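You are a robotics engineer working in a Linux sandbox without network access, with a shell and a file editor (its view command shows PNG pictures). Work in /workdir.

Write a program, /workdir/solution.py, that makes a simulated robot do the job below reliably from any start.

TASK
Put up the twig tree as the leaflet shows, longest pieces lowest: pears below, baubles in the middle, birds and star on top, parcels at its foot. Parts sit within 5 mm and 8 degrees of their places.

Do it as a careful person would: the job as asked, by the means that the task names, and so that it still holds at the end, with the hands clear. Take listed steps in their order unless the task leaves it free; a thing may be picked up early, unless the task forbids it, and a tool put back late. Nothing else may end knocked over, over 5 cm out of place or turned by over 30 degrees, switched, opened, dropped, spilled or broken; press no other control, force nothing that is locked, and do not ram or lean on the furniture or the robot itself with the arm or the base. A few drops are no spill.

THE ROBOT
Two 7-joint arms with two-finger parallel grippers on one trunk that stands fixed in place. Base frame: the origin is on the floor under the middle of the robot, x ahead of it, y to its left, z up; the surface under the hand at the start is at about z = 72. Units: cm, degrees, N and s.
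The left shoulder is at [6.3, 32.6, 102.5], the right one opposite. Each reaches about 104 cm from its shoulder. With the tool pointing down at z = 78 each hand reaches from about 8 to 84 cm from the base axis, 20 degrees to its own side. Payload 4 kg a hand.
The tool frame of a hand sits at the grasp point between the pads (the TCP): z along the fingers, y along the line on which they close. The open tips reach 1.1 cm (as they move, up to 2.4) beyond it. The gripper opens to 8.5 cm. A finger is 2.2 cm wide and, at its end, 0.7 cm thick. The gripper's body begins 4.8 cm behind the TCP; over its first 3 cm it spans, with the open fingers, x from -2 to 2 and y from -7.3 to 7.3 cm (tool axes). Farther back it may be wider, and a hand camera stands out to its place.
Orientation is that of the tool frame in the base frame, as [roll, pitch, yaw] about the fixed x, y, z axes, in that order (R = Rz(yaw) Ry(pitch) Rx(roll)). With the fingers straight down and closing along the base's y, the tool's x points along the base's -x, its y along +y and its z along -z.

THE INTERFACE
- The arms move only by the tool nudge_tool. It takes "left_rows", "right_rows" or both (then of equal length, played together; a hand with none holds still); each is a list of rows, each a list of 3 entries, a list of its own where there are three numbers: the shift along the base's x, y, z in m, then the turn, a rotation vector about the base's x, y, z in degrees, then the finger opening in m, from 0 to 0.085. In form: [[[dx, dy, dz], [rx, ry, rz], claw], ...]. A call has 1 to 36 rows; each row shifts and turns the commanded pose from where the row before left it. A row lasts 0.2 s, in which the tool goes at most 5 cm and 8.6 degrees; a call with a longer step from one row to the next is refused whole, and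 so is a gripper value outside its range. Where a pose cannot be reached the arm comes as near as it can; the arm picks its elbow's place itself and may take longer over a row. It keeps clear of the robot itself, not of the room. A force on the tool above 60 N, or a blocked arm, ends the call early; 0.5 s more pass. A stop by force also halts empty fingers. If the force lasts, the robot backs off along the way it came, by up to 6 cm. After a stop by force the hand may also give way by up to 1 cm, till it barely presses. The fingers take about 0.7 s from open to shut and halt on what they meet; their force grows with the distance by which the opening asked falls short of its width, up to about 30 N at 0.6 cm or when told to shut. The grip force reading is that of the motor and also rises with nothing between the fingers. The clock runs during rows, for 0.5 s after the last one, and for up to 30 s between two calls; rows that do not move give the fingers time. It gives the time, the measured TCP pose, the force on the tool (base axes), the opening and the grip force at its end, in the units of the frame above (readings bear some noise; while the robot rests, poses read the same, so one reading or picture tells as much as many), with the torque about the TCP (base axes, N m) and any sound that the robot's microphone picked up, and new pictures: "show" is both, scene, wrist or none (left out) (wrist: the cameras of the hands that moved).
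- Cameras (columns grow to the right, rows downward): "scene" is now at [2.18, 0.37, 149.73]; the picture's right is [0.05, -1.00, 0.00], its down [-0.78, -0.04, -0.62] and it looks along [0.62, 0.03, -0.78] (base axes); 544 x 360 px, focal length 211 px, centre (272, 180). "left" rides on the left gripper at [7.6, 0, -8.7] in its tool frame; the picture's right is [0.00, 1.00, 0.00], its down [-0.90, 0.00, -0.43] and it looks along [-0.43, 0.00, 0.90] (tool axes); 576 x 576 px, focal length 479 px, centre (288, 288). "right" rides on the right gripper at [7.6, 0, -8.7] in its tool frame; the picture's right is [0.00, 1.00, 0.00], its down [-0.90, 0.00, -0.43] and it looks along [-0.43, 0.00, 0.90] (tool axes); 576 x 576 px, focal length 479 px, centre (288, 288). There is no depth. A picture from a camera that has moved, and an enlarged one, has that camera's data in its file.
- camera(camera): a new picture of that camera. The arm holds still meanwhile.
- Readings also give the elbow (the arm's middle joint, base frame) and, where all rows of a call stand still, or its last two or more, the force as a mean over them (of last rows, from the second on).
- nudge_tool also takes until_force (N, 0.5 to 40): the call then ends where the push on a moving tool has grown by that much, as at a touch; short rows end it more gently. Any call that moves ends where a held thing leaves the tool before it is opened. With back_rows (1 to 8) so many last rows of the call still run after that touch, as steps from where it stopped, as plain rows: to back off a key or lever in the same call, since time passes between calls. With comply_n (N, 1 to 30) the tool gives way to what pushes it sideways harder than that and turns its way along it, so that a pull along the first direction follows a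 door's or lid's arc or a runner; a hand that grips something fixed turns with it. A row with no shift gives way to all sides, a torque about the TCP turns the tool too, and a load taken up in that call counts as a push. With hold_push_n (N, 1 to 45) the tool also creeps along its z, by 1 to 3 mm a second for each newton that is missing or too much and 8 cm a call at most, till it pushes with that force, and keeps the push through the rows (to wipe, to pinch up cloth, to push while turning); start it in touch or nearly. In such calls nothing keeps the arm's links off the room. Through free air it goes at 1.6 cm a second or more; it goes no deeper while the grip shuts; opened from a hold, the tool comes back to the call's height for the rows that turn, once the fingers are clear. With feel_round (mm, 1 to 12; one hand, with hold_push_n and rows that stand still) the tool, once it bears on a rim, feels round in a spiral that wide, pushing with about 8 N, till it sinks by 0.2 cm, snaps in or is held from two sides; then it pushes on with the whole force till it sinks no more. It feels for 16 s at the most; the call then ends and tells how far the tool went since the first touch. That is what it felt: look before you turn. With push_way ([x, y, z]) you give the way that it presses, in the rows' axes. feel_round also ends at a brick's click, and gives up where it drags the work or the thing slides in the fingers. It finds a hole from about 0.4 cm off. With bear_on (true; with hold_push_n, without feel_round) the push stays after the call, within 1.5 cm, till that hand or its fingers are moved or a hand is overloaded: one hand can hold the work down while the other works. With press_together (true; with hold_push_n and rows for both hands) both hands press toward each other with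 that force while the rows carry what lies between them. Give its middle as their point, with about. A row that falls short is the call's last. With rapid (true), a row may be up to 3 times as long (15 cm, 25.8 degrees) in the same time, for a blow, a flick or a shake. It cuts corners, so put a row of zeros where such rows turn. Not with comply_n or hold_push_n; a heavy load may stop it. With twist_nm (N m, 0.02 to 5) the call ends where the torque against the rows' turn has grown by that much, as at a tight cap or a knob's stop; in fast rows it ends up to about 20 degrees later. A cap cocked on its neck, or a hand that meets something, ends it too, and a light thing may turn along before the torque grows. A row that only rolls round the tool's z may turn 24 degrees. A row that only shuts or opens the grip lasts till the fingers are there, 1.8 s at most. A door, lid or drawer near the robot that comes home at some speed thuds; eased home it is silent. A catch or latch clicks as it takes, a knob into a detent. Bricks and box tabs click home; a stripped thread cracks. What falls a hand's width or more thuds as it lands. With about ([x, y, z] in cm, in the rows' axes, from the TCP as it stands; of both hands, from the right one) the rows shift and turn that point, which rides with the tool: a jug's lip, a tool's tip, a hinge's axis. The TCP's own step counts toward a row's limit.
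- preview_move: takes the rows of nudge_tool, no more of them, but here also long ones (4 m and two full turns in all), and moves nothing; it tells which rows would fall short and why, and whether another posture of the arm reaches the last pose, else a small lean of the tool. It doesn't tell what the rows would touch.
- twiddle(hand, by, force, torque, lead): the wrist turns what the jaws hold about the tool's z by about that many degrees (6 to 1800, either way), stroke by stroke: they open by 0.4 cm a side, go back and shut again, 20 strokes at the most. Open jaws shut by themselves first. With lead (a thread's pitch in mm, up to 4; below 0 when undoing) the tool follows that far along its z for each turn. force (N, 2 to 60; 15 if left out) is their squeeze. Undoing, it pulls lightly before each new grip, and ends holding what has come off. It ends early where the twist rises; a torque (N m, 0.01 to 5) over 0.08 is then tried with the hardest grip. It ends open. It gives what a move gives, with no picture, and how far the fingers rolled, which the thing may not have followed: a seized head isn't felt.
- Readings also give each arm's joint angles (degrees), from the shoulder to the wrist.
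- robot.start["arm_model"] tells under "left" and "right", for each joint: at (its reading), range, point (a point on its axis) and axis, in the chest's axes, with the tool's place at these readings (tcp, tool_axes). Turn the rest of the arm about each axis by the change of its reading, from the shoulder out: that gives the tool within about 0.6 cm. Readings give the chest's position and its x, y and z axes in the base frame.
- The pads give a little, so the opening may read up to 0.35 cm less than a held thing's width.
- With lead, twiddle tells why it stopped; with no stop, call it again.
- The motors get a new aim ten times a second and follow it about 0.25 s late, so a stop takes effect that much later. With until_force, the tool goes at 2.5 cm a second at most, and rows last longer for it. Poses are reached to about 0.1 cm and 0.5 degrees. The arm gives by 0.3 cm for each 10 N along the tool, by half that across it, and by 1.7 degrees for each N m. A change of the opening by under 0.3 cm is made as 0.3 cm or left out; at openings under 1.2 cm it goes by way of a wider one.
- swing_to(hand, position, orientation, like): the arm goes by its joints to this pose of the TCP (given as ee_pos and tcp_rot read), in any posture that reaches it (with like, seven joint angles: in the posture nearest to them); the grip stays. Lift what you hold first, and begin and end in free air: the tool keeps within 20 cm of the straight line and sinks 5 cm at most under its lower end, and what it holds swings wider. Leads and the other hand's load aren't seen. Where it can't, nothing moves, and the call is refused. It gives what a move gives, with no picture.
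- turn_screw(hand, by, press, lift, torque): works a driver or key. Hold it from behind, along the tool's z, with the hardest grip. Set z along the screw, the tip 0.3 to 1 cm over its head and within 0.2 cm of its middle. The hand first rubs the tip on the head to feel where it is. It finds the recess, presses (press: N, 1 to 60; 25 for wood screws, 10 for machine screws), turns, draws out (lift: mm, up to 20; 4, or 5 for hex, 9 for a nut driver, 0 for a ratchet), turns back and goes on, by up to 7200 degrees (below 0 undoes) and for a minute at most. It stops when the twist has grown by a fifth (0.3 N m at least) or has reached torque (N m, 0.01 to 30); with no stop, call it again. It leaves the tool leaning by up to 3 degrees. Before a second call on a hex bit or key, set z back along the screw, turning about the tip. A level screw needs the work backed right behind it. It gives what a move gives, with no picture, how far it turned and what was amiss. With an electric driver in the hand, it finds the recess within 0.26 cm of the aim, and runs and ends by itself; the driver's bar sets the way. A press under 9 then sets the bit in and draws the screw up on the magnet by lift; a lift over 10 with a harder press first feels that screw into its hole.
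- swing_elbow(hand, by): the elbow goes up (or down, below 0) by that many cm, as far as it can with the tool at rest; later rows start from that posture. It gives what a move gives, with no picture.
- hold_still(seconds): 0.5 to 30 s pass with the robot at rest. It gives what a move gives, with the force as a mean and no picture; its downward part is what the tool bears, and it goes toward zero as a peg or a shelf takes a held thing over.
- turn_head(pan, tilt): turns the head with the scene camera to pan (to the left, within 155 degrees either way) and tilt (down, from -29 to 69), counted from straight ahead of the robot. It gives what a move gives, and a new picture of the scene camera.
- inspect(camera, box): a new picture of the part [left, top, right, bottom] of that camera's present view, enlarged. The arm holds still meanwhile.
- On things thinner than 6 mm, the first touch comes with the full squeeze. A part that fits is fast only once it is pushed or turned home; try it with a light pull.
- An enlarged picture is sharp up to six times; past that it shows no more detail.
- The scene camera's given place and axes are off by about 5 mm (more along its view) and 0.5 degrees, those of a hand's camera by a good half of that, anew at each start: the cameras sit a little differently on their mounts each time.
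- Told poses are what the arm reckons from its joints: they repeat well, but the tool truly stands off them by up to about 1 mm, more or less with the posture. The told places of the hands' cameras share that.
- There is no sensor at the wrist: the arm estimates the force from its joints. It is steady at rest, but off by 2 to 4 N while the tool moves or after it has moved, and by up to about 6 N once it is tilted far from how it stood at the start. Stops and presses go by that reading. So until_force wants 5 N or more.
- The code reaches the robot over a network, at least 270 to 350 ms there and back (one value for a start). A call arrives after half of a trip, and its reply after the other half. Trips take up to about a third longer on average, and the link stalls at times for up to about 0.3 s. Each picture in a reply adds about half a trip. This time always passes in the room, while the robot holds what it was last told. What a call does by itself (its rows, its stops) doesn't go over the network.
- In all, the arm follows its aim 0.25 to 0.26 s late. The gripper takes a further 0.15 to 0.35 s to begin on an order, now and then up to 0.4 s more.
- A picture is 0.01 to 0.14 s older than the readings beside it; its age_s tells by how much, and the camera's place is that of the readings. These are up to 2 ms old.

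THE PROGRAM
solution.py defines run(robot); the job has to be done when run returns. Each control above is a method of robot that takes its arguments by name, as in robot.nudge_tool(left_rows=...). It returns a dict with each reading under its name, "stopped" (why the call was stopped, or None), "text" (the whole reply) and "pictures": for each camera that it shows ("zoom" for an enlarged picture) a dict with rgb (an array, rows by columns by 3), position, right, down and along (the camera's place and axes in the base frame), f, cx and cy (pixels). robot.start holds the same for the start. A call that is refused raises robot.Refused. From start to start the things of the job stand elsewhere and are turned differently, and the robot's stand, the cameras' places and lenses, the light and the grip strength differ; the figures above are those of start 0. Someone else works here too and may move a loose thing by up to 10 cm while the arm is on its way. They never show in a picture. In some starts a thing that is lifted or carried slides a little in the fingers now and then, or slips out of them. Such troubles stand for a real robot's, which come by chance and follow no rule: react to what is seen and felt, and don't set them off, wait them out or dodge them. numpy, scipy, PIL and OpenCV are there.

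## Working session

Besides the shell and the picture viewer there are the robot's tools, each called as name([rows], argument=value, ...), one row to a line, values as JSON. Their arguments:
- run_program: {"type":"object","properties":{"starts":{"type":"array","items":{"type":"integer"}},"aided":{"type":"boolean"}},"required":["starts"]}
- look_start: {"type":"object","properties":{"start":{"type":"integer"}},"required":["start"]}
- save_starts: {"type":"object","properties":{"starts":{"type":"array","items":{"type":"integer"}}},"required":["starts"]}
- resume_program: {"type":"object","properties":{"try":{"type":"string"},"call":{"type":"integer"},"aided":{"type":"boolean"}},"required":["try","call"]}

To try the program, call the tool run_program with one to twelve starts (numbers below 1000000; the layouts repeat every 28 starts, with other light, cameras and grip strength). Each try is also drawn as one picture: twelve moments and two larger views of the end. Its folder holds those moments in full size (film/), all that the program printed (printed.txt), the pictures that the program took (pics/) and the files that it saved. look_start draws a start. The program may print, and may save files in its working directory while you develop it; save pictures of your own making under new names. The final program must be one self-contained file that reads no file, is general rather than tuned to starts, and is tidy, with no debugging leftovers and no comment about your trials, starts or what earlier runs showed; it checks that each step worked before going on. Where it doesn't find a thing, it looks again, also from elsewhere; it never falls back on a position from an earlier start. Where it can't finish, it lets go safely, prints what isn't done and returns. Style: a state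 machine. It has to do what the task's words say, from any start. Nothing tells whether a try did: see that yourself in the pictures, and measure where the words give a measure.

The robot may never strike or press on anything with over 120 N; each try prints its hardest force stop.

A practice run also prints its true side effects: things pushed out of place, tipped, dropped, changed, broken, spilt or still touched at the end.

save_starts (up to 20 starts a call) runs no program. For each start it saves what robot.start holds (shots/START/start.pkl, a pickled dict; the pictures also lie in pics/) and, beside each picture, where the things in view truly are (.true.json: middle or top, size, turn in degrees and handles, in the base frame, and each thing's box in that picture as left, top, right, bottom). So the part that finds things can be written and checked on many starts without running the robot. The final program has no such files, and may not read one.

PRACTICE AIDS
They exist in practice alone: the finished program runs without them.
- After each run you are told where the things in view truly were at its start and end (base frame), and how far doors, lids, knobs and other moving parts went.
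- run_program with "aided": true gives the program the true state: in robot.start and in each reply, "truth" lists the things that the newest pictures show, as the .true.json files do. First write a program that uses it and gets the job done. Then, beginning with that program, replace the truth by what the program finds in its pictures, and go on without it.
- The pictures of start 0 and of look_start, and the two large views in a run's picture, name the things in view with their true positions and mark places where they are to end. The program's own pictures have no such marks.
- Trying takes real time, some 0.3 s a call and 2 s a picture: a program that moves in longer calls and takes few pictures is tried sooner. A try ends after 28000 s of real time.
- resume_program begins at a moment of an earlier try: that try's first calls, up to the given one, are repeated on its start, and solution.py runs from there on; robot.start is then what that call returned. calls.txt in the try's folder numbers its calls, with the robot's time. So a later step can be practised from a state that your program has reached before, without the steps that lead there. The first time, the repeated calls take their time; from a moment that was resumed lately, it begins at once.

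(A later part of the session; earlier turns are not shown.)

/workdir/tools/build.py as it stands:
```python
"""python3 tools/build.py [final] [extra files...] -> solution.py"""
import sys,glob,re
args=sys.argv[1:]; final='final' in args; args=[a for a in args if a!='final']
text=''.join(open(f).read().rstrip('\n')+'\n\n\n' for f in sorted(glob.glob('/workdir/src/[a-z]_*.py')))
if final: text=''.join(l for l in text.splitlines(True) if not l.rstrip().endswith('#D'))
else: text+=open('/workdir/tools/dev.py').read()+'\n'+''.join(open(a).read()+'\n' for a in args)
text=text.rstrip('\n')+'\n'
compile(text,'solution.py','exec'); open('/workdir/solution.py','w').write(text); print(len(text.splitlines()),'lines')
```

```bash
        held = arm.load.kind.like(best[0].pose, best[0].first)
        if frame_arm is arm:
            arm.hold = arm.hold._replace(tool=inv(held) @ arm.tool)
        return held

    # Handling.

    def close_on(self, arm, thing, hold):
        """Shuts the fingers, and checks by their opening that they have the thing."""
        arm.grip(0)
        DEV.log("grip", arm.name, thing.kind.name, hold.width, arm.width, arm.force)  #D
        if not max(hold.width - 0.5, 0.2) < arm.width < hold.width + 0.5:
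            arm.grip(hold.gape)
            raise Trouble(f"the fingers missed the {thing.kind.name}")
        arm.load, arm.hold = thing, hold

    def let_go(self, arm, back=STANDOFF):
        """Opens the fingers and draws them back."""
        arm.grip(arm.hold.gape)
        arm.load = None
        must(arm.slide(backed(arm.tool, back), 1.5))

    def take(self, pick):
        """Looks at a thing from near by and grips it. Does nothing, and tells so, if it lies otherwise than planned."""
        _, arm, thing, hold = pick
        planned = thing.pose @ hold.tool
        arm.opening = hold.gape
        self.travel(arm, backed(planned, STANDOFF), [planned, shifted(planned, LIFT * EZ)])
        if not self.confirm(thing, [arm.picture(thing.centre, thing.kind.shape.radius + 2)]):
            raise Astray(thing)
        grasp = lifted_clear(thing.pose @ hold.tool, hold.width, hold.gape, TABLE + 0.12)
        if gap(grasp, planned)[0] > 0.5 or gap(grasp, planned)[1] > 6:
            return False
        must(arm.play(glide(arm.tool, backed(grasp, 4), 1) + glide(backed(grasp, 4), grasp, 0.5), until_force=GUARD))
        self.close_on(arm, thing, hold._replace(tool=inv(thing.pose) @ arm.tool))
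        return True

    def lift(self, arm):
        self.scene.things.remove(arm.load)
        first = shifted(arm.tool, 2 * EZ)
        must(arm.play(glide(arm.tool, first, 0.5) + glide(first, shifted(arm.tool, LIFT * EZ), 1.3)))

    def draw_base(self, arm, site):
        """Takes most of the weight off the held base, draws it to the site and lets go."""
        base, start = self.scene.base, arm.tool
        end = shifted(start, (site - base.pose[:3, 3]) * [1, 1, 0])
        up, over = shifted(start, 0.7 * EZ), shifted(end, 0.7 * EZ)
        arm.play(glide(start, up, 0.3) + glide(up, over, 0.8) + glide(over, end, 0.3) + [end] * 2)
        self.scene.move_tree(pose((arm.tool - start)[:3, 3] * [1, 1, 0]))
        self.let_go(arm, STANDOFF + 3)
        if not self.confirm(base, [arm.picture()], (0.6, 0.6, 0.06, 0.2, 0.2, 8)):
            raise Astray(base)

    def hand_over(self, giver, exchange):
        taker, thing, taken = giver.other, giver.load, exchange.taken
        self.travel(giver, exchange.place @ giver.hold.tool, [backed(exchange.place @ giver.hold.tool, STANDOFF)])
        place = self.measure(giver, [giver.picture()], giver)
        taker.opening = taken.gape
        self.travel(taker, backed(place @ taken.tool, STANDOFF), make_way=False)
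        views = [taker.picture(apply(place, thing.kind.shape.centre), thing.kind.shape.radius + 1.5), giver.picture()]
        place = self.measure(giver, views, taker)
        grasp = place @ taken.tool
        must(taker.play(glide(taker.tool, backed(grasp, 4), 1) + glide(backed(grasp, 4), grasp, 0.5), until_force=GUARD))
        self.close_on(taker, thing, taken._replace(tool=inv(place) @ taker.tool))
        self.let_go(giver)

    def watch(self, arm, step):
        """Takes the other hand to where it sees the joint from the side. Tells whether it could."""
        joint = apply(step.place, (0, 0, 0.3))
        points = np.vstack([joint + ring(1.0, 0.3, 6), joint + ring(1.0, step.depth + 0.6, 6)])
        return self.view_from(arm.other, points, (26, 32, 21), range(0, 360, 15), (18, 28, 38, 48))

    def joint_views(self, arm, step, watched):
        middle = apply(step.place, step.kind.shape.centre * [0.6, 0, 0.5])
        return [arm.picture()] + ([arm.other.picture(middle, 0.6 * step.kind.shape.radius + 2.5)] if watched else [])

    def seat(self, arm, step):
        """Lines the held part up over its place by sight, pushes it home and lets go. Returns pictures of the result."""
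        def over(height):
            return shifted(step.place @ arm.hold.tool, height * EZ)

        parent, hover = step.parent.part, step.depth + 0.6
        self.travel(arm, over(LIFT), [over(0)])
        self.measure(arm, [arm.picture()], arm, parent)
        must(arm.slide(over(hover), 0.5, until_force=GUARD))
        watched = self.watch(arm, step)
        for attempt in range(7):
            self.measure(arm, self.joint_views(arm, step, watched), arm, parent)
            off, askew = gap(arm.tool @ inv(arm.hold.tool), shifted(step.place, hover * EZ))
            DEV.log("hover", show(inv(shifted(step.place, hover * EZ)) @ arm.tool @ inv(arm.hold.tool)))  #D
            if off < 0.25 and askew < 2.5 and self.push_home(arm, step, attempt):
                break
            must(arm.slide(over(hover), 0.5))
        else:
            raise Trouble(f"the {step.kind.name} does not go in")
        part = arm.load
        part.pose, part.upright = arm.tool @ inv(arm.hold.tool), True
        self.scene.things.append(part)
        self.let_go(arm, 5)
        return self.joint_views(arm, step, watched)

    def push_home(self, arm, step, attempt):
        """Lowers the held part into its joint. Tells whether it went all the way."""
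        seat = step.place @ arm.hold.tool
        start = shifted(seat, (step.depth + 0.4) * EZ)
        stopped = arm.play([start] * 2 + glide(start, shifted(seat, -0.08 * EZ), 0.2), until_force=8)
        DEV.log("push", stopped, show(inv(step.place) @ arm.tool @ inv(arm.hold.tool)), arm.force)  #D
        return arm.tool[2, 3] - seat[2, 3] < 0.15

    def sits_right(self, part, step, views):
        """Fits a part and the one that bears it to the pictures. Tells whether it sits in its place."""
        parent = step.parent.part
        bodies = [Body(*part.solid, views, (0.2, 0.2, 0.2, 3, 3, 3)), Body(*parent.solid, views, (0.15, 0.15, 0.1, 0.6, 0.6, 1.5))]
        fit(bodies, (0.3, 0.15, 0.08, 0.05), self.scene.solids([part, parent]),
            [([view], (0.2, 0.2, 0.2, 0.4, 0.4, 0.4)) for view in views[1:]])
        found = inv(bodies[1].pose) @ bodies[0].pose
        off, askew = gap(part.kind.like(found, step.offset), step.offset)
        DEV.log("SITS", part.kind.name, [v.n for v in views], [(np.round([s or 0 for s in b.scores], 2), b.seen) for b in bodies], show(inv(step.offset) @ part.kind.like(found, step.offset)))  #D
        if bodies[0].score > CONFIRMED:
            part.pose = parent.pose @ part.kind.like(found, step.offset)
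        return bodies[0].score > CONFIRMED - 0.1 and off < 0.3 and askew < 6

    def put_down(self, arm, site):
        hold, place = self.planner.resting_place(arm, site)
        thing, tool = arm.load, place @ hold.tool
        self.travel(arm, shifted(tool, LIFT * EZ), [tool])
        arm.slide(tool, 0.5, until_force=6)
        thing.pose = place
        self.scene.add([thing])
        self.let_go(arm)
        if not self.confirm(thing, [arm.picture(thing.centre, thing.kind.shape.radius + 2)]):
            raise Astray(thing)
E
cat > src/j_job.py <<'E'
# ---------------------------------------------------------------------------
# The job, as a state machine.
# ---------------------------------------------------------------------------

State = enum.Enum("State", "SURVEY CHOOSE MAKE_ROOM MOVE_BASE PICK CARRY HAND_OVER SEAT VERIFY PUT_DOWN "
                           "LOOK_AGAIN RECOVER FINAL_CHECK FINISH DONE")
MOST_TROUBLES, MOST_STATES, MOST_SURVEYS, MOST_SHIFTS = 40, 700, 4, 3
AWKWARD = 8.5


class Job:
    """Each state is a method that does its part and returns the next state. Trouble leads to RECOVER."""

    def __init__(self, robot):
        self.worker = Worker(robot)
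        self.scene, self.planner, self.arms = self.worker.scene, self.worker.planner, self.worker.arms
        self.site = self.pick = self.step = self.exchange = self.trouble = self.suspect = None
        self.placed, self.views = None, []
        self.room_made = False
        self.stuck, self.given_up = [], []
        self.troubles = self.surveys = self.final_checks = self.hauls = self.fumbles = 0
        self.shifts = collections.Counter()

    def run(self):
        state = State.SURVEY
        for count in itertools.count():
            if state is State.DONE:
                return
            if self.troubles > MOST_TROUBLES or count > MOST_STATES:
                state = State.FINISH
            DEV.log("==", state.name, self.step.kind.name if self.step else "")  #D
            try:
                state = getattr(self, state.name.lower())()
            except Trouble as trouble:
                DEV.log("!! TROUBLE", trouble)  #D
                self.trouble, state = trouble, State.RECOVER

    @property
    def holder(self):
        return next((arm for arm in self.arms if arm.load), None)

    def survey(self):
        """Looks over the whole table."""
        if self.surveys >= MOST_SURVEYS:
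            return State.FINISH
        self.surveys += 1
        views = self.worker.calibrate() if self.scene.table is None else self.worker.survey_views(self.surveys - 1)
        self.worker.take_stock(views, *self.scene.table)
        return State.CHOOSE

    def choose(self):
        """Picks the next step of the leaflet and the part for it."""
        scene = self.scene
        if self.holder:
            return State.CARRY
        if not scene.base or self.surveys == 1 and self.worker.missing(PARTS + RACKS + [LEAFLET]) and not self.room_made:
            return State.SURVEY
        if not self.room_made:
            return State.MAKE_ROOM
        steps = scene.open_steps()
        if not steps:
            return State.FINAL_CHECK
        options = [(self.planner.pick_for(part, step), step, part) for step in steps for part in scene.loose if part.kind is step.kind]
        if not options:
            return State.SURVEY
        self.pick, self.step, _ = min(options, key=lambda option: option[0].cost)
        DEV.log("options", [round(float(o[0].cost), 1) for o in options])  #D
        if self.pick.cost < AWKWARD:
            return State.PICK
        parts = [part for _, _, part in options]
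        shift = cheapest(self.planner.any_pick(part) for part in set(parts) if self.shifts[part.kind] < 2 * MOST_SHIFTS)
        if np.isfinite(self.pick.cost) and (np.isinf(shift.cost) or self.pick.thing in self.shifts):
            return State.PICK
        if np.isinf(shift.cost):
            near = [thing for thing in scene.loose for part in parts
                    if thing is not part and cdist(thing.cloud[0], part.cloud[0]).min() < 8]
            shift = cheapest(self.planner.any_pick(thing) for thing in near if not self.shifts[thing])
        if np.isinf(shift.cost):
            self.suspect = parts[0].centre
            raise Trouble(f"the {parts[0].kind.name} cannot be gripped where it lies")
        return self.shift(shift)

    def shift(self, pick):
        self.pick, self.step = pick, None
        return State.PICK

    def make_room(self):
        """Clears the way for the base to a site within easy reach, and takes away what the tree would shut in."""
        scene, planner = self.scene, self.planner
        self.site = planner.site(self.stuck) if self.hauls < 3 else scene.base.pose[:3, 3]
        DEV.log("site", self.site, scene.base.pose[:3, 3])  #D
        if np.linalg.norm(self.site - scene.base.pose[:3, 3]) > 1:
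            in_the_way = planner.in_the_way(self.site)
            if not in_the_way:
                return State.MOVE_BASE
            pick = cheapest(planner.any_pick(part) for part in in_the_way if self.shifts[part] < 2)
            if np.isfinite(pick.cost):
                return self.shift(pick)
            self.stuck += in_the_way
            return State.MAKE_ROOM
        for part in scene.loose:
            to_come = scene.clouds_to_come(max(step.stage for step in scene.steps if step.kind is part.kind))
            later = planner.any_pick(part, to_come).cost
            if later > 3 and self.shifts[part] < 2:
                pick = planner.any_pick(part)
                if pick.cost < later - 2:
                    return self.shift(pick)
        self.room_made = True
        return State.CHOOSE

    def move_base(self):
        pick = self.planner.haul(self.site)
        self.hauls += 1
        DEV.log("haul", pick.cost, pick.arm and pick.arm.name)  #D
        if np.isfinite(pick.cost) and self.worker.take(pick):
            self.worker.draw_base(pick.arm, self.site)
        return State.CHOOSE

    def pick_up(self):
        DEV.log("pick", self.pick.thing.kind.name, self.pick.thing.pose[:3, 3], round(float(self.pick.cost), 1), self.pick.arm.name, self.pick.hold.width, self.pick.hold.gape, (self.pick.thing.pose @ self.pick.hold.tool)[:3, 2])  #D
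        if not self.worker.take(self.pick):
            return State.CHOOSE
        self.worker.lift(self.pick.arm)
        self.fumbles = 0
        return State.CARRY

    def carry(self):
        """Decides where the held part goes: to its place, to the other hand, or back onto the table."""
        arm = self.holder
        if not self.step or self.fumbles > 2:
            return State.PUT_DOWN
        cost, hold = self.planner.berth(arm, self.step.place) if arm.hold.firm else (np.inf, None)
        if np.isfinite(cost):
            arm.hold = hold
            return State.SEAT
        self.exchange = self.planner.handing(arm, self.step)
        return State.HAND_OVER if np.isfinite(self.exchange.cost) else State.PUT_DOWN

    def hand_over(self):
        self.fumbles += 1
        self.worker.hand_over(self.holder, self.exchange)
        return State.CARRY

    def seat(self):
        self.fumbles += 1
        self.placed = self.holder.load
        self.views = self.worker.seat(self.holder, self.step)
        return State.VERIFY

    def verify(self):
        if not self.worker.sits_right(self.placed, self.step, self.views):
            raise Astray(self.placed)
        self.step.part = self.placed
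        return State.CHOOSE

    def put_down(self):
        self.shifts.update([self.holder.load, self.holder.load.kind])
        self.worker.put_down(self.holder, self.site)
        return State.CHOOSE

    def recover(self):
        """Frees the hands, and works out what has to be looked for."""
        self.troubles += 1
        if self.worker.aim:
            self.planner.failed.append(self.worker.aim)
        if isinstance(self.trouble, Astray):
            self.suspect = self.trouble.thing.centre
        for arm in self.arms:
            if arm.load and arm.width < max(arm.hold.width - 0.6, 0.2):
                self.suspect, arm.load = arm.tool[:3, 3], None
        if self.worker.aim:
            self.worker.back_off(self.worker.aim[0])
        return State.CHOOSE if self.suspect is None else State.LOOK_AGAIN

    def look_again(self):
        centre, self.suspect = np.r_[self.suspect[:2], TABLE + 1], None
        views = self.worker.views_around(centre)
        self.worker.take_stock(views, centre[:2] - 16, centre[:2] + 16)
        return State.CHOOSE

    def final_check(self):
        return State.FINISH

    def finish(self):
        for arm in self.arms:
            try:
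                self.worker.park(arm)
            except Trouble as trouble:
                print(f"The {arm.name} arm is not back home: {trouble}")
        undone = [step.kind.name for step in self.scene.steps if not step.part]
        print("Not in place: " + ", ".join(undone) if undone else "The tree is up.")
        return State.DONE


def run(robot):
    Job(robot).run()
E
python3 - <<'E'
p='/workdir/src/j_job.py'; s=open(p).read()
s=s.replace("MOVE_BASE PICK CARRY","MOVE_BASE PICK_UP CARRY").replace("State.PICK\n","State.PICK_UP\n")
open(p,'w').write(s)
p='/workdir/src/a_geom.py'; s=open(p).read()
s=s.replace("import enum\n","import collections\nimport enum\n"); open(p,'w').write(s)
p='/workdir/src/g_scene.py'; s=open(p).read()
s=s.replace('''    def open_steps(self):''','''    def add(self, things):
        for thing in things:
            thing.settle()
            self.things.append(thing)
            if thing.kind is BASE:
                self.steps[0].part = thing

    def open_steps(self):''')
open(p,'w').write(s)
E
cat > tools/fake.py <<'E'
"""Kinematic dry run of the whole job with perfect sight."""
_m=__name__; __name__='x'; exec(open('/workdir/tools/worlds.py').read()); __name__=_m
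def show(T): return np.r_[T[:3,3],turn_vector(T[:3,:3])]
class Log:
    def __init__(s): s.lines=[]
    def log(s,*a): s.lines.append(' '.join(map(str,a)))
    def view(s,v): pass
class V: n=0
def exact(arm,q,T):
    for _ in range(6):
        tool,points,axes=arm.chain(q); J=np.hstack([np.cross(axes,tool[:3,3]-points),axes]).T
        e=np.r_[T[:3,3]-tool[:3,3],cv2.Rodrigues(T[:3,:3]@tool[:3,:3].T)[0][:,0]]; q=q+np.degrees(J.T@np.linalg.solve(J@J.T+1e-6*np.eye(6),e))
    return q
CNT=collections.Counter()
def play(arm,path,start=None,**o):
    CNT['calls']+=1; CNT['rows']+=len(path)
    for T in path:
        arm.joints=exact(arm,arm.joints,T); arm.tool=T
        if joint_room(arm.joints)<-3: DEV.log('!! LIMIT',arm.name,arm.joints.round(0)); CNT['limit']+=1; arm.joints=exact(arm,arm.postures(T),T)
    arm.width=arm.opening or (arm.hold.width if arm.load else getattr(arm,'expect',0))
def swing(arm,T): CNT['swing']+=1; arm.tool=T; arm.joints=exact(arm,arm.postures(T),T)
def set_elbow(arm,q): CNT['elbow']+=1; arm.joints=q
def picture(arm,*a): CNT['pics']+=1; return V()
Arm.play,Arm.swing,Arm.set_elbow,Arm.picture=play,swing,set_elbow,picture
_close=Worker.close_on
def close_on(s,arm,thing,hold): arm.expect=hold.width; _close(s,arm,thing,hold)
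Worker.close_on=close_on
Worker.confirm=lambda s,*a:True
Worker.measure=lambda s,arm,*a:arm.tool@inv(arm.hold.tool)
Worker.sits_right=lambda s,part,step,v:(setattr(part,'pose',step.place),True)[1]
Worker.take_stock=lambda s,*a:None
_watch=Worker.watch
def watch(s,arm,step):
    r=_watch(s,arm,step); CNT['blind']+=not r
    if not r: DEV.log('!! BLIND',step.kind.name)
    return r
Worker.watch=watch
def dry(n):
    global DEV; DEV=Log(); CNT.clear(); job=Job(FakeRobot()); t0=time.time()
    def cal():
        for a in job.arms: a.swing(a.home)
        th,job.scene.table=load_things(n); job.scene.add(th); job.surveys=2
        for k in job.worker.missing([LEAFLET]): job.scene.add([Thing(k,pose((80,0,72)))])
        for k in job.worker.missing(PARTS): job.scene.add([Thing(k,pose((40,40,73.8)))])
        return []
    job.worker.calibrate=cal; b0=[t for t in load_things(n)[0] if t.kind is BASE][0].pose[:2,3]
    import io,contextlib; o=io.StringIO(); global MOST_TROUBLES; MOST_TROUBLES=6
    with contextlib.redirect_stdout(o): job.run()
    open(f'/tmp/dry{n}.txt','w').write('\n'.join(DEV.lines))
    c=lambda w:sum(l.startswith('== '+w) for l in DEV.lines)
    print(n,f'{time.time()-t0:.0f}s',b0.round(0),job.scene.base.pose[:2,3].round(0),'put',c('PUT'),'ho',c('HAND'),*[f'{k}{v}' for k,v in CNT.items() if v and k not in('calls','pics')],o.getvalue().strip()[:50],*sorted({l[3:60] for l in DEV.lines if l.startswith('!!') and 'LIMIT' not in l}),sep=' ',flush=True)
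if __name__=='__main__':
    for n in map(int,sys.argv[1:]): dry(n)
E
time python3 tools/fake.py 1 0
```

```text
1 50s [43.  7.] [43.  7.] put 1 ho 2 swing3 elbow39 rows2520 The tree is up. TROUBLE the right arm finds no way
0 42s [65. 13.] [47. 13.] put 2 ho 4 swing4 rows2748 elbow43 The tree is up.
real	1m36.786s
user	1m28.683s
sys	0m0.321s
```

```bash
cd /workdir && df -h . | tail -1; du -sh runs; ls runs/010_start0 runs/010_start0/pics | head -20; python3 tools/build.py
```

```text
/dev/vda        252G  2.6G   79G   4% /
1.1G	runs
runs/010_start0:
calls.txt
film
film.png
log.pkl
out.txt
pics
printed.txt
solution.py

runs/010_start0/pics:
000_left.json
000_left.png
000_right.json
000_right.png
000_scene.json
000_scene.png
005_left.json
005_left.png
009_left.json
2342 lines
```

run_program(starts=[1,24,21,3])

```text
start 1: the program ran to its end; ended at 1017 s after 446 calls; force stops 0; side effects: tw branch short is still touched; picture: runs/013_start1/film.png
truly, at the start (base frame, cm): tree base middle [43.1, 7.2, 74.6], turned 158.0 degrees; tiny parcel middle [52.2, -31.7, 73.2], turned -6.0 degrees; tiny parcel middle [48.1, -41.6, 73.2], turned -179.0 degrees; tiny parcel middle [53.3, -23.0, 73.2], turned -100.0 degrees; long trunk piece middle [65.6, -15.6, 76.0], turned 177.0 degrees; long branch middle [36.1, 32.7, 73.1], turned -69.0 degrees; tree pear middle [61.4, -22.8, 73.9], turned -84.0 degrees; long branch middle [40.8, 23.6, 73.1], turned 167.0 degrees; tree pear middle [65.4, -30.8, 73.9], turned -170.0 degrees; medium trunk piece middle [42.4, -10.4, 75.3], turned 51.0 degrees; medium branch middle [71.2, 23.9, 75.7], turned -90.0 degrees; tree bauble middle [67.3, -24.4, 73.2], turned -73.0 degrees; medium branch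 middle [73.0, -1.2, 72.9], turned -134.0 degrees; tree bauble middle [73.1, -16.5, 73.2], turned -90.0 degrees; short trunk piece middle [60.1, -10.2, 75.2], turned -89.0 degrees; short branch middle [62.5, 21.8, 73.1], turned 68.0 degrees
truly, at the end (base frame, cm): tree base middle [43.1, 7.2, 74.6], turned 158.0 degrees; tiny parcel middle [45.2, 12.4, 74.6], turned -22.0 degrees; tiny parcel middle [39.8, 11.9, 74.6], turned 68.0 degrees; long trunk piece middle [43.1, 7.2, 79.6], turned -22.0 degrees; long branch middle [48.7, 4.9, 84.9], turned -22.0 degrees; tree pear middle [61.4, -22.8, 73.9], turned -84.0 degrees; long branch middle [37.4, 9.6, 84.9], turned 158.0 degrees; tree pear middle [65.4, -30.8, 73.9], turned -170.0 degrees; medium trunk piece middle [43.1, 7.2, 85.3], turned 68.0 degrees; medium branch middle [41.1, 2.5, 89.9], turned -112.0 degrees; tree bauble middle [67.3, -24.4, 73.2], turned -73.0 degrees; medium branch middle [45.0, 12.0, 89.9], turned 68.0 degrees; tree bauble middle [73.1, -16.5, 73.2], turned -90.0 degrees; short trunk piece middle [43.1, 7.3, 89.6], turned 158.0 degrees; short branch middle [41.8, -42.1, 97.2], turned 0.0 degrees; tree bird middle [46.6, -19.1, 73.4], turned -129.0 degrees
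Not in place: short branch, star, pear, pear, bauble, bauble, bird, bird

start 24: the program ran to its end; ended at 968 s after 488 calls; force stops 0; side effects: tw branch short is still touched; picture: runs/013_start24/film.png
truly, at the start (base frame, cm): tree base middle [51.8, -0.2, 74.6], turned 175.0 degrees; tiny parcel middle [48.4, -38.2, 73.2], turned 38.0 degrees; tiny parcel middle [37.5, -29.0, 73.2], turned -115.0 degrees; tiny parcel middle [43.3, -24.4, 73.2], turned 118.0 degrees; long trunk piece middle [66.9, -15.5, 76.6], turned -90.0 degrees; long branch middle [67.9, 1.3, 73.1], turned 153.0 degrees; tree pear middle [67.3, -22.9, 73.9], turned -47.0 degrees; long branch middle [33.5, 11.8, 73.1], turned -25.0 degrees; tree pear middle [65.0, -42.5, 73.9], turned 83.0 degrees; medium trunk piece middle [52.2, -15.5, 75.9], turned -90.0 degrees; medium branch middle [44.4, 23.3, 73.3], turned 40.0 degrees; tree bauble middle [63.3, -30.3, 73.2], turned -72.0 degrees; medium branch middle [76.5, 30.6, 72.9], turned 129.0 degrees; tree bauble middle [75.2, -39.2, 73.2], turned 23.0 degrees; short trunk piece middle [72.9, -7.7, 74.6], turned 143.0 degrees; short branch middle [53.2, 34.5, 73.1], turned -103.0 degrees
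truly, at the end (base frame, cm): tree base middle [51.8, -0.2, 74.6], turned 175.0 degrees; tiny parcel middle [56.8, 2.4, 74.6], turned -5.0 degrees; tiny parcel middle [52.3, 5.4, 74.6], turned -95.0 degrees; tiny parcel middle [47.2, 3.2, 74.6], turned -95.0 degrees; long trunk piece middle [51.8, -0.2, 79.6], turned -5.0 degrees; long branch middle [45.7, 0.4, 84.9], turned 175.0 degrees; tree pear middle [67.3, -22.9, 73.9], turned -47.0 degrees; long branch middle [57.8, -0.7, 84.9], turned -5.0 degrees; tree pear middle [65.0, -42.5, 73.9], turned 83.0 degrees; medium trunk piece middle [51.7, -0.1, 85.3], turned -95.0 degrees; medium branch middle [51.3, -5.3, 89.9], turned -95.0 degrees; tree bauble middle [63.3, -30.3, 73.2], turned -72.0 degrees; medium branch middle [52.2, 5.0, 89.9], turned 85.0 degrees; tree bauble middle [75.2, -39.2, 73.2], turned 23.0 degrees; short trunk piece middle [51.7, -0.2, 89.6], turned 174.0 degrees; short branch middle [42.1, -42.0, 97.6], turned 0.0 degrees
Not in place: short branch, star, pear, pear, bauble, bauble, bird, bird

start 21: the program ran to its end; ended at 1195 s after 521 calls; force stops 0; side effects: none; picture: runs/013_start21/film.png
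truly, at the start (base frame, cm): tree base middle [60.1, -7.1, 74.6], turned -90.0 degrees; tiny parcel middle [38.6, -25.0, 73.2], turned -104.0 degrees; tiny parcel middle [46.2, -40.5, 73.2], turned -79.0 degrees; tiny parcel middle [53.9, -28.8, 73.2], turned 36.0 degrees; long trunk piece middle [64.4, -21.9, 76.6], turned -89.0 degrees; long branch middle [56.9, 7.5, 73.1], turned 5.0 degrees; tree pear middle [68.1, -29.5, 73.9], turned 148.0 degrees; long branch middle [41.9, 19.7, 73.1], turned 105.0 degrees; tree pear middle [62.1, -42.9, 73.9], turned -71.0 degrees; medium trunk piece middle [49.7, -22.1, 75.9], turned -89.0 degrees; medium branch middle [71.2, 3.1, 73.3], turned -162.0 degrees; tree bauble middle [74.4, -28.7, 73.2], turned -73.0 degrees; medium branch middle [55.4, 33.0, 72.9], turned 125.0 degrees; tree bauble middle [76.8, -35.6, 73.2], turned -103.0 degrees; short trunk piece middle [57.0, -22.0, 75.2], turned -89.0 degrees; short branch middle [48.2, -0.5, 73.1], turned -12.0 degrees
truly, at the end (base frame, cm): tree base middle [56.6, -3.7, 74.6], turned -90.0 degrees; tiny parcel middle [53.6, 1.1, 74.6], turned 0.0 degrees; tiny parcel middle [51.0, -3.7, 74.6], turned 90.0 degrees; tiny parcel middle [53.6, -8.5, 74.6], turned 0.0 degrees; long trunk piece middle [56.6, -3.6, 79.6], turned 90.0 degrees; long branch middle [56.6, -9.7, 84.8], turned -90.0 degrees; tree pear middle [56.6, -13.7, 88.6], turned 13.0 degrees; long branch middle [56.6, 2.5, 84.8], turned 90.0 degrees; tree pear middle [56.6, 6.5, 88.6], turned -171.0 degrees; medium trunk piece middle [56.6, -3.6, 85.3], turned 1.0 degrees; medium branch middle [51.4, -3.8, 89.9], turned -179.0 degrees; tree bauble middle [48.4, -3.8, 92.9], turned 35.0 degrees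; medium branch middle [61.7, -3.5, 89.9], turned 1.0 degrees; tree bauble middle [64.7, -3.4, 92.9], turned -172.0 degrees; short trunk piece middle [56.5, -3.6, 89.6], turned -89.0 degrees; short branch middle [56.4, 0.6, 93.5], turned 91.0 degrees
The tree is up.

start 3: the program ran to its end; ended at 1393 s after 633 calls; force stops 0; side effects: none; picture: runs/013_start3/film.png
truly, at the start (base frame, cm): tree base middle [47.3, -8.0, 74.6], turned -3.0 degrees; tiny parcel middle [43.7, -24.0, 73.2], turned 122.0 degrees; tiny parcel middle [68.4, -53.2, 73.2], turned -160.0 degrees; tiny parcel middle [54.7, -34.9, 73.2], turned 168.0 degrees; long trunk piece middle [71.9, -25.5, 76.6], turned -90.0 degrees; long branch middle [54.6, 5.3, 73.1], turned -15.0 degrees; tree pear middle [69.3, -36.5, 73.9], turned -101.0 degrees; long branch middle [55.6, 26.3, 73.1], turned 94.0 degrees; tree pear middle [70.3, -45.0, 73.9], turned 135.0 degrees; medium trunk piece middle [51.2, -26.7, 75.3], turned -91.0 degrees; medium branch middle [77.1, 5.1, 72.9], turned 57.0 degrees; medium branch middle [57.5, -14.4, 73.3], turned 83.0 degrees; tree bauble middle [85.8, -40.8, 73.2], turned -58.0 degrees; short trunk piece middle [72.8, -15.1, 74.6], turned -20.0 degrees; short branch middle [43.6, 2.6, 73.1], turned -70.0 degrees; tree bird middle [73.9, -38.0, 73.4], turned -74.0 degrees
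truly, at the end (base frame, cm): tree base middle [47.3, -8.0, 74.6], turned -3.0 degrees; tiny parcel middle [42.3, -10.8, 74.6], turned 87.0 degrees; tiny parcel middle [47.0, -13.6, 74.6], turned -93.0 degrees; tiny parcel middle [51.9, -11.3, 74.6], turned 177.0 degrees; long trunk piece middle [47.3, -8.0, 79.6], turned -2.0 degrees; long branch middle [41.2, -7.8, 84.8], turned 178.0 degrees; tree pear middle [37.2, -7.7, 88.6], turned -72.0 degrees; long branch middle [53.4, -8.3, 84.8], turned -2.0 degrees; tree pear middle [57.4, -8.4, 88.6], turned 56.0 degrees; medium trunk piece middle [47.3, -8.0, 85.3], turned -92.0 degrees; medium branch middle [47.5, -2.9, 89.9], turned 88.0 degrees; tree bauble middle [46.9, -16.2, 92.9], turned 126.0 degrees; medium branch middle [47.0, -13.2, 89.9], turned -92.0 degrees; tree bauble middle [47.6, 0.1, 92.9], turned -33.0 degrees; short trunk piece middle [47.3, -8.0, 89.6], turned -2.0 degrees; short branch middle [43.1, -7.9, 93.5], turned 178.0 degrees
The tree is up.
```

```bash
cd /workdir; for n in 1 24 21 3; do echo "--- $n"; tail -1 runs/013_start$n/out.txt; grep -E '!!|stopped|text:' runs/013_start$n/out.txt | cut -c1-170 | awk '{k=$0; sub(/^\[[^]]*\]/,"",k); if(c[k]++<2) print}' | head -14; done
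```

```text
--- 1
[446 1016s r812 c80] drive right 26 True (0.12449899597988595, 0.3317413324433128) [ -64.3   58.4 -110.9  103.9   53.5   99.8  131.1] 82
[116 234s r186 c31]   stopped: right stopped in row 7 (right hand): the held thing left the tool; the commanded pose is now the measured one [-0.5  2.5 -1.4]
[116 234s r186 c31] !! TROUBLE a move was stopped: stopped in row 7 (right hand): the held thing left the tool; the commanded pose is now the measured one
[166 377s r301 c42]   stopped: right stopped in row 8 (right hand): the force on the tool changed by as much as was asked; the commanded pose now lies on the row's line, 
[166 377s r301 c42] push stopped in row 8 (right hand): the force on the tool changed by as much as was asked; the commanded pose now lies on the row's line, as far along
[186 428s r336 c45] !! TROUBLE the long branch is not held as it should be
[189 433s r340 c46] !! TROUBLE the long branch is not held as it should be
[288 653s r508 c57]   stopped: right stopped in row 9 (right hand): the force on the tool changed by as much as was asked; the commanded pose now lies on the row's line, 
[291 656s r511 c57] !! TROUBLE the medium branch is not where it was
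[304 682s r527 c59] !! TROUBLE the left arm finds no way
[345 796s r612 c65] !! TROUBLE the short trunk piece is not held as it should be
[396 919s r715 c72] !! TROUBLE the short branch is not held as it should be
[410 953s r749 c74] !! TROUBLE the short branch is not held as it should be
[411 957s r752 c74] !! TROUBLE there is no free place for the short branch
[412 960s r755 c74] !! TROUBLE there is no free place for the short branch
--- 24
[488 968s r810 c82] drive right 24 True (0.06324555320336848, 0.24502017006331692) [ -67.2   52.3 -105.7  104.3   50.    93.3  136.2] 72
[144 306s r239 c31] !! TROUBLE the long branch is not held as it should be
[148 314s r246 c32] !! TROUBLE the long branch is not held as it should be
[155 331s r260 c32]   stopped: left stopped in row 8 (left hand): the held thing left the tool; the commanded pose is now the measured one [-0.6  0.  -0.2]
[158 334s r262 c33] !! TROUBLE the long branch is not where it was
[196 415s r326 c40]   stopped: left stopped in row 10 (left hand): the force on the tool changed by as much as was asked; the commanded pose now lies on the row's line, a
[196 415s r326 c40] push stopped in row 10 (left hand): the force on the tool changed by as much as was asked; the commanded pose now lies on the row's line, as far along
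[200 421s r332 c41]   stopped: left stopped in row 9 (left hand): the force on the tool changed by as much as was asked; the commanded pose now lies on the row's line, as
[200 421s r332 c41] push stopped in row 9 (left hand): the force on the tool changed by as much as was asked; the commanded pose now lies on the row's line, as far along 
[204 427s r338 c42]   stopped: left stopped in row 9 (left hand): the force on the tool changed by as much as was asked; the commanded pose now lies on the row's line, as
[204 427s r338 c42] push stopped in row 9 (left hand): the force on the tool changed by as much as was asked; the commanded pose now lies on the row's line, as far along 
[208 433s r344 c43]   stopped: left stopped in row 8 (left hand): the force on the tool changed by as much as was asked; the commanded pose now lies on the row's line, as
[208 433s r344 c43] push stopped in row 8 (left hand): the force on the tool changed by as much as was asked; the commanded pose now lies on the row's line, as far along 
[220 449s r361 c44]   stopped: left stopped in row 10 (left hand): the force on the tool changed by as much as was asked; the commanded pose now lies on the row's line, a
[220 449s r361 c44] push stopped in row 10 (left hand): the force on the tool changed by as much as was asked; the commanded pose now lies on the row's line, as far along
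--- 21
[521 1195s r1014 c82] drive right 12 True (0.19544820285692538, 0.5478815615302521) [ -65.9   56.6 -109.4  104.3   52.3   97.1  133.3] 79
[199 446s r355 c53] !! TROUBLE the long branch is not held as it should be
[203 453s r360 c54] !! TROUBLE the long branch is not held as it should be
[237 528s r415 c56] !! TROUBLE the medium trunk piece is not held as it should be
--- 3
[633 1393s r1269 c94] drive right 9 True (0.06000000000000464, 0.22360677504447465) [ -64.4   58.7 -111.7  104.2   53.7  100.2  130.6] 82
[89 189s r153 c32]   stopped: left stopped in row 8 (left hand): the force on the tool changed by as much as was asked; the commanded pose now lies on the row's line, as 
[89 189s r153 c32] push stopped in row 8 (left hand): the force on the tool changed by as much as was asked; the commanded pose now lies on the row's line, as far along a
[93 194s r159 c32]   stopped: left stopped in row 8 (left hand): the force on the tool changed by as much as was asked; the commanded pose now lies on the row's line, as 
[93 194s r159 c32] push stopped in row 8 (left hand): the force on the tool changed by as much as was asked; the commanded pose now lies on the row's line, as far along a
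[108 211s r175 c33]   stopped: left stopped in row 8 (left hand): the force on the tool changed by as much as was asked; the commanded pose now lies on the row's line, as
[108 211s r175 c33] push stopped in row 8 (left hand): the force on the tool changed by as much as was asked; the commanded pose now lies on the row's line, as far along 
[127 245s r198 c34] !! TROUBLE the white parcel cannot be gripped where it lies
[169 340s r275 c37]   stopped: right stopped in row 8 (right hand): the force on the tool changed by as much as was asked; the commanded pose now lies on the row's line, 
[169 340s r275 c37] push stopped in row 8 (right hand): the force on the tool changed by as much as was asked; the commanded pose now lies on the row's line, as far along
[210 433s r342 c41] !! TROUBLE the long branch is not held as it should be
[214 440s r348 c42] !! TROUBLE the long branch is not held as it should be
[407 896s r708 c62] !! TROUBLE the base is not where it was
[415 916s r727 c64] !! TROUBLE the pear is not held as it should be
[425 946s r759 c67] !! TROUBLE the base is not where it was
```

View /workdir/runs/013_start21/film.png

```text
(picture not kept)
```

```bash
cd /workdir && cat > tools/lg.sh <<'E'
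# lg.sh run from to : compact log between call numbers
awk -v a=$2 -v b=$3 '{n=substr($1,2)+0; if(n>=a&&n<=b) print}' runs/$1/out.txt | grep -v -E "${4:-drive|stopped:}" | sed -E 's/ [0-9]+s r[0-9]+ c[0-9]+\]/]/; s/array\(//g; s/\)+//g; s/\(//g; s/ +/ /g; s/np.float64//g; s/; the commanded.*(\[[^[]*\] \[[^[]*\])$/ \1/; s/the force on the tool changed by as much as was asked/FORCE/; s/\[ /[/g; s/ ,/,/g' | cut -c1-230
E
bash tools/lg.sh 013_start24 58 232
```

```text
[59] confirm purple parcel 0.87, [307], 0, [-0.11, 0.05, -0., 0.1, 0.01, 0.23]
[61] grip left purple parcel 2.4 2.39 [-0.4 1.3 -0.2]
[62] == CARRY purple parcel
[62] == SEAT purple parcel
[65] measure purple parcel [27] 0 [[0.75], [279], [0.15, 0.02, -0.12, 0.2, -0.83, -0.36], [0.95], [281], [0.43, -0.06, -0.03, -0.21, -0.03, 0.03]]
[70] measure purple parcel [28, 29] 0 [[0.87, 0.91], [262, 95], [-0., -0.03, 0.03, 0.21, 1.63, -0.08], [0.95, 0.87], [281, 140], [-0.01, 0.02, 0.01, 0.05, 0.1, 0.07]]
[70] hover [-0.09 -0.08 0.03 -0.07 1.6 0.3 ]
[71] push None [0.05 0.05 0.02 0.24 -0. -0.31] [-0.9 0.6 2.4]
[75] == VERIFY purple parcel
[75] SITS purple parcel [30, 31] [[0.82, 0.4 ], [293, 211], [0.96, 0.3 ], [291, 140]] [-0.02 0.05 0.01 -0.19 1.07 -0.03]
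[75] == CHOOSE purple parcel
[75] options [0.2, 0.3]
[75] == PICK_UP red parcel
[75] pick red parcel [48.45 -38.23 72. ] 0.2 right 2.4 3.8 [0. -0. -1.]
[77] confirm red parcel 0.86, [323], 0, [-0.07, 0.18, -0.01, -0.01, -0.13, 0.1 ]
[79] grip right red parcel 2.4 2.39 [-0.2 -1.2 -0.3]
[80] == CARRY red parcel
[80] == SEAT red parcel
[84] measure red parcel [33] 0 [[0.76], [274], [0.08, 0.08, -0.25, 0.04, -1.07, 0.12], [0.79], [217], [-0.54, 0.16, 0.04, 0.07, 0.13, -0.12]]
[89] measure red parcel [34, 35] 4 [[0.8, 0.89], [269, 152], [-0.09, -0., 0.18, -0.16, 1.64, -0.09], [0.74, 0.8 ], [161, 244], [0.04, -0., -0.02, 0., -0.08, 0.31]]
[89] hover [-0.07 0.05 0.17 -0.17 1.86 -0.59]
[90] push None [-0.04 -0.03 0.03 0.11 -0.04 -0.09] [-0.2 -0.8 1.3]
[94] == VERIFY red parcel
[94] SITS red parcel [36, 37] [[0.79, 0.5 ], [293, 253], [0.78, 0.42], [261, 276]] [0.04 -0.06 -0.05 -0.2 -1.52 -0.31]
[94] == CHOOSE red parcel
[94] options [0.4]
[94] == PICK_UP white parcel
[94] pick white parcel [37.63 -29.03 72. ] 0.4 left 2.4 3.8 [-0.11 -0.23 -0.97]
[98] confirm white parcel 0.91, [306], 0, [0.2, 0.17, 0.01, -0., -0.13, 0.62]
[100] grip left white parcel 2.4 2.39 [-3. -0.3 1.2]
[101] == CARRY white parcel
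[101] == SEAT white parcel
[103] measure white parcel [39] 0 [[0.74], [279], [0.13, -0.05, -0.08, -0.31, 0.04, -0.34], [0.93], [280], [0.26, -0.36, -0.08, -0.09, -0.07, -0.28]]
[108] measure white parcel [40, 41] 0 [[0.78, 0.84], [275, 203], [-0.02, -0., -0.04, 0.24, 0.32, -0.39], [0.96, 0.88], [301, 166], [0.03, -0.01, -0.01, 0.03, -0.05, -0.08]]
[108] hover [-0.09 0.02 -0.03 0.18 0.51 -0.26]
[109] push None [0.01 0.04 -0. 0.18 0.12 -0.27] [-1.6 1.4 4.6]
[113] == VERIFY white parcel
[113] SITS white parcel [42, 43] [[0.87, 0.8 ], [287, 272], [0.96, 0.85], [307, 163]] [-0.01 0.03 0.01 0.24 0.6 0.58]
[113] == CHOOSE white parcel
[113] options [0.0]
[113] == PICK_UP long trunk piece
[113] pick long trunk piece [67.04 -15.48 74.2 ] 0.0 right 1.92 3.32 [0. 0. -1.]
[116] confirm long trunk piece 0.67, [188], 0, [-0.13, 0.06, 0.01, -0., -0.02, -0. ]
[118] grip right long trunk piece 1.92 1.94 [0.3 -1. 0.2]
[119] == CARRY long trunk piece
[119] == SEAT long trunk piece
[122] measure long trunk piece [45] 0 [[0.66], [169], [-0.02, 0.11, 0.04, -0.46, -0.12, -0. ], [0.89], [342], [-0.3, 0.35, 0.11, 0.07, -0.1, 0.32]]
[127] measure long trunk piece [46, 47] 0 [[0.64, 0.76], [168, 77], [0.01, 0.05, -0.08, 0.03, -0.01, 0.18], [0.88, 0.9 ], [322, 226], [-0.03, 0.02, -0.03, -0.08, 0.11, -0.12]]
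[127] hover [0. 0. 0.01 -0.14 -0.01 0.25]
[128] push None [0. 0. 0.04 -0.14 -0.01 0.25] [-0.3 -0.6 3.1]
[132] == VERIFY long trunk piece
[132] SITS long trunk piece [48, 49] [[0.8, 0.86], [188, 81], [0.87, 0.89], [350, 212]] [0.01 -0.03 0.01 -0.29 -0. 0.29]
[132] == CHOOSE long trunk piece
[132] options [1.1, 1.1, 1.1, 1.1]
[132] == PICK_UP long branch
[132] pick long branch [29.86 13.47 73.7 ] 1.1 left 1.3 2.7 [-0.4 0.18 -0.9 ]
[138] confirm long branch 0.65, [120], 0, [-0.04, -0.09, 0.08, 0.12, 1.71, 0.05]
[140] grip left long branch 1.3 1.33 [-1.1 1.5 1. ]
[141] == CARRY long branch
[141] == SEAT long branch
[144] measure long branch [51] 9 [[0.2], [56], [0.06, 0.02, 0.06, -0.02, -0.54, 0.31], [0.55], [194], [0.18, -0.18, -0.01, 0.08, 0.02, -0.2 ]]
[144] !! TROUBLE the long branch is not held as it should be
[144] == RECOVER long branch
[145] == CHOOSE long branch
[145] == CARRY long branch
[145] == SEAT long branch
[148] measure long branch [52] 9 [[0.26], [47], [0.23, 0.02, 0.07, -0.05, -3.68, 0.27], [0.59], [192], [0.19, -0.19, 0.01, 0.08, -0.01, -0.21]]
[148] !! TROUBLE the long branch is not held as it should be
[148] == RECOVER long branch
[149] == CHOOSE long branch
[149] == CARRY long branch
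[149] == SEAT long branch
[151] measure long branch [53] 9 [[0.2], [52], [0.06, 0.01, 0.11, -0.01, -0.43, 0.16], [0.47], [194], [-0.05, -0.2, 0.01, 0.07, -0.12, -0.31]]
[151] !! TROUBLE the long branch is not held as it should be
[151] == RECOVER long branch
[152] == CHOOSE long branch
[152] == CARRY long branch
[152] == PUT_DOWN long branch
[158] confirm long branch 0.18, [125], 7, [0.07, 0.15, -0.02, 1.69, -0.69, -1.39]
[158] !! TROUBLE the long branch is not where it was
[158] == RECOVER long branch
[159] == LOOK_AGAIN long branch
[167] confirm short branch 0.62, [140, 154, 142, 140], 0, [-0.2, 0.11, 0.25, 0.34, -0.04, 0.66]
[167] confirm long branch 0.29, [127, 117, 126, 114], 7, [-0.13, 0.02, 0.17, -3.23, 2.97, -0.29]
[167] found ['long branch', 0.5, [42.22, 42.35, 73.63]] of 1
[167] == CHOOSE long branch
[167] options [1.1, inf, 1.1, 5.0]
[167] == PICK_UP long branch
[167] pick long branch [71.64 -0.54 73.7 ] 1.1 left 1.3 2.7 [0.4 -0.2 -0.89]
[169] confirm long branch 0.8, [137], 0, [0.03, 0.11, -0.08, 0.08, -0.7, -0.05]
[171] grip left long branch 1.3 1.33 [-1. -0.2 0.6]
[172] == CARRY long branch
[172] == SEAT long branch
[174] measure long branch [60] 0 [[0.8], [126], [-0.05, -0., -0.05, -0.59, 0.67, 0.13], [0.82], [68], [0.12, -0.1, -0.01, 0.08, 0.08, -0.26]]
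[178] measure long branch [61, 62] 0 [[0.83, 0.58], [125, 48], [-0.04, -0.01, 0.01, -0.49, 0.16, -0. ], [0.74, 0.7 ], [68, 161], [-0.03, -0.01, -0.01, 0.07, 0.01, 0.23]]
[178] hover [-0.02 0.04 0.05 -0.93 0.48 -0.3 ]
[179] push None [0.03 0.01 -0. 0.27 -0.32 0.21] [-0.8 0.4 2.9]
[183] == VERIFY long branch
[183] SITS long branch [63, 64] [[0.89, 0.77], [132, 95], [0.85, 0.7 ], [158, 136]] [0.11 -0. 0.03 0.17 1.38 -0.24]
[183] == CHOOSE long branch
[183] options [5.0]
[183] == PICK_UP long branch
[183] pick long branch [42.22 42.35 73.5 ] 5.0 left 1.3 2.7 [0.36 -0.45 -0.82]
[185] confirm long branch 0.74, [127], 0, [-0.28, 0.01, -0.27, -0.45, -0.17, -0.26]
[187] grip left long branch 1.3 1.33 [0.1 -0.5 0.2]
[188] == CARRY long branch
[188] == SEAT long branch
[191] measure long branch [66] 0 [[0.77], [127], [0.03, 0.01, -0.16, -0.24, -1.38, -0.28], [0.63], [59], [0.04, -0.08, -0., 0.04, -0., 1.14]]
[195] measure long branch [67, 68] 9 [[0.78, 0.35], [127, 120], [-0.03, 0., 0.14, -0.19, 1.52, -0.17], [0.35, 0.7 ], [55, 150], [-0.06, 0.05, -0.04, -0.07, 0.24, 0.08]]
[195] hover [-0.07 0.09 0.16 -0.25 1.66 -0.3 ]
[196] push stopped in row 10 left hand: FORCE [0.12 0.01 1.73 -0.26 -0.34 -0.29] [0.2 0.3 1. ]
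[199] measure long branch [69, 70] 9 [[0.83, 0.33], [129, 121], [0.03, -0.05, -0.05, -0.25, -0.14, -0.17], [0.36, 0.68], [61, 145], [-0.01, -0.02, -0., 0.05, 0.03, -0.68]]
[199] hover [-0.08 -0.06 -0.08 0.07 0.05 0.72]
[200] push stopped in row 9 left hand: FORCE [0.08 -0.06 1.71 -0.02 -0.05 -0.03] [-0.4 -1.2 1.4]
[203] measure long branch [71, 72] 9 [[0.76, 0.33], [127, 120], [0.03, 0.03, 0.08, -0.1, 0.04, 0.15], [0.45, 0.73], [51, 146], [-0.01, -0., 0.04, 0.11, 0.08, -0.61]]
[203] hover [-0.06 0.1 -0.07 -0.01 0.06 0.72]
[204] push stopped in row 9 left hand: FORCE [0.17 -0.02 1.74 -0.1 -0.14 0.38] [0.8 0.7 0.4]
[207] measure long branch [73, 74] 9 [[0.77, 0.34], [126, 115], [-0.05, 0.01, 0.04, -0.18, 0.1, -0.16], [0.4, 0.71], [45, 147], [0.01, -0.01, 0.01, 0.03, -0.17, 0.32]]
[207] hover [-0.23 0. -0.03 0.19 0.48 -0.66]
[208] push stopped in row 8 left hand: FORCE [0.17 -0.06 1.77 -0.33 -0.81 -0.16] [0.3 1.4 0.2]
[211] measure long branch [75, 76] 0 [[0.79, 0.4 ], [127, 115], [-0.05, -0.02, -0.11, -0.13, 0.08, -0.13], [0.45, 0.7 ], [54, 145], [0.01, 0.05, 0.01, 0.02, 0.36, -0.07]]
[211] hover [-0.1 0.12 -0.12 -0.1 1.23 -0.11]
[212] push stopped in row 9 left hand: FORCE [0.06 0. 1.65 0.07 -0.67 -0.01] [0. -0.9 0.6]
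[215] measure long branch [77, 78] 9 [[0.78, 0.33], [128, 116], [0.05, -0., 0.06, -0.11, -0.29, 0.03], [0.4, 0.71], [52, 148], [0., 0.02, -0.03, 0.03, -0.21, 0.03]]
[215] hover [-0.09 0.05 0.02 -0.18 -0.27 -0.02]
[216] push stopped in row 9 left hand: FORCE [0.18 0. 1.75 0.25 -0.37 -0.07] [0.1 0.6 1.9]
[219] measure long branch [79, 80] 0 [[0.82, 0.4 ], [128, 116], [0.02, -0.02, -0.01, -0.06, 0.11, -0.13], [0.28, 0.71], [62, 145], [-0.07, -0.04, -0.04, -0.01, -0.05, -0.1 ]]
[219] hover [-0.19 -0.09 -0.09 0. 0.89 0. ]
[220] push stopped in row 10 left hand: FORCE [0.19 -0.01 1.74 -0.51 -0.62 0.2 ] [-0.5 0.6 1.4]
[221] !! TROUBLE the long branch does not go in
[221] == RECOVER long branch
[222] == CHOOSE long branch
[222] == CARRY long branch
[222] == SEAT long branch
[224] measure long branch [81] 0 [[0.86], [128], [0.08, -0.02, -0.14, 0.01, -1.5, 0.01], [0.58], [62], [0.08, 0.03, -0., -0.01, 0.03, -1.21]]
[228] measure long branch [82, 83] 0 [[0.81, 0.77], [127, 105], [-0.03, 0.04, 0., -0.04, 0.36, 0.3 ], [0.35, 0.6 ], [62, 137], [0.08, 0.16, 0.02, 0.11, 0.28, -0.02]]
[228] hover [0.09 0.16 -0.03 -0.02 0.55 0.39]
[229] push stopped in row 10 left hand: FORCE [0.14 -0.02 1.57 0.06 -0.55 -0.06] [1.6 1.5 1.6]
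[232] measure long branch [84, 85] 0 [[0.8, 0.71], [128, 106], [-0.05, -0.01, -0.01, 0.07, -0.04, -0.05], [0.34, 0.64], [47, 134], [-0.02, 0.05, 0.03, 0.06, 0.09, 0.35]]
[232] hover [-0.12 0.04 -0.03 0.02 0.49 -0.45]
```

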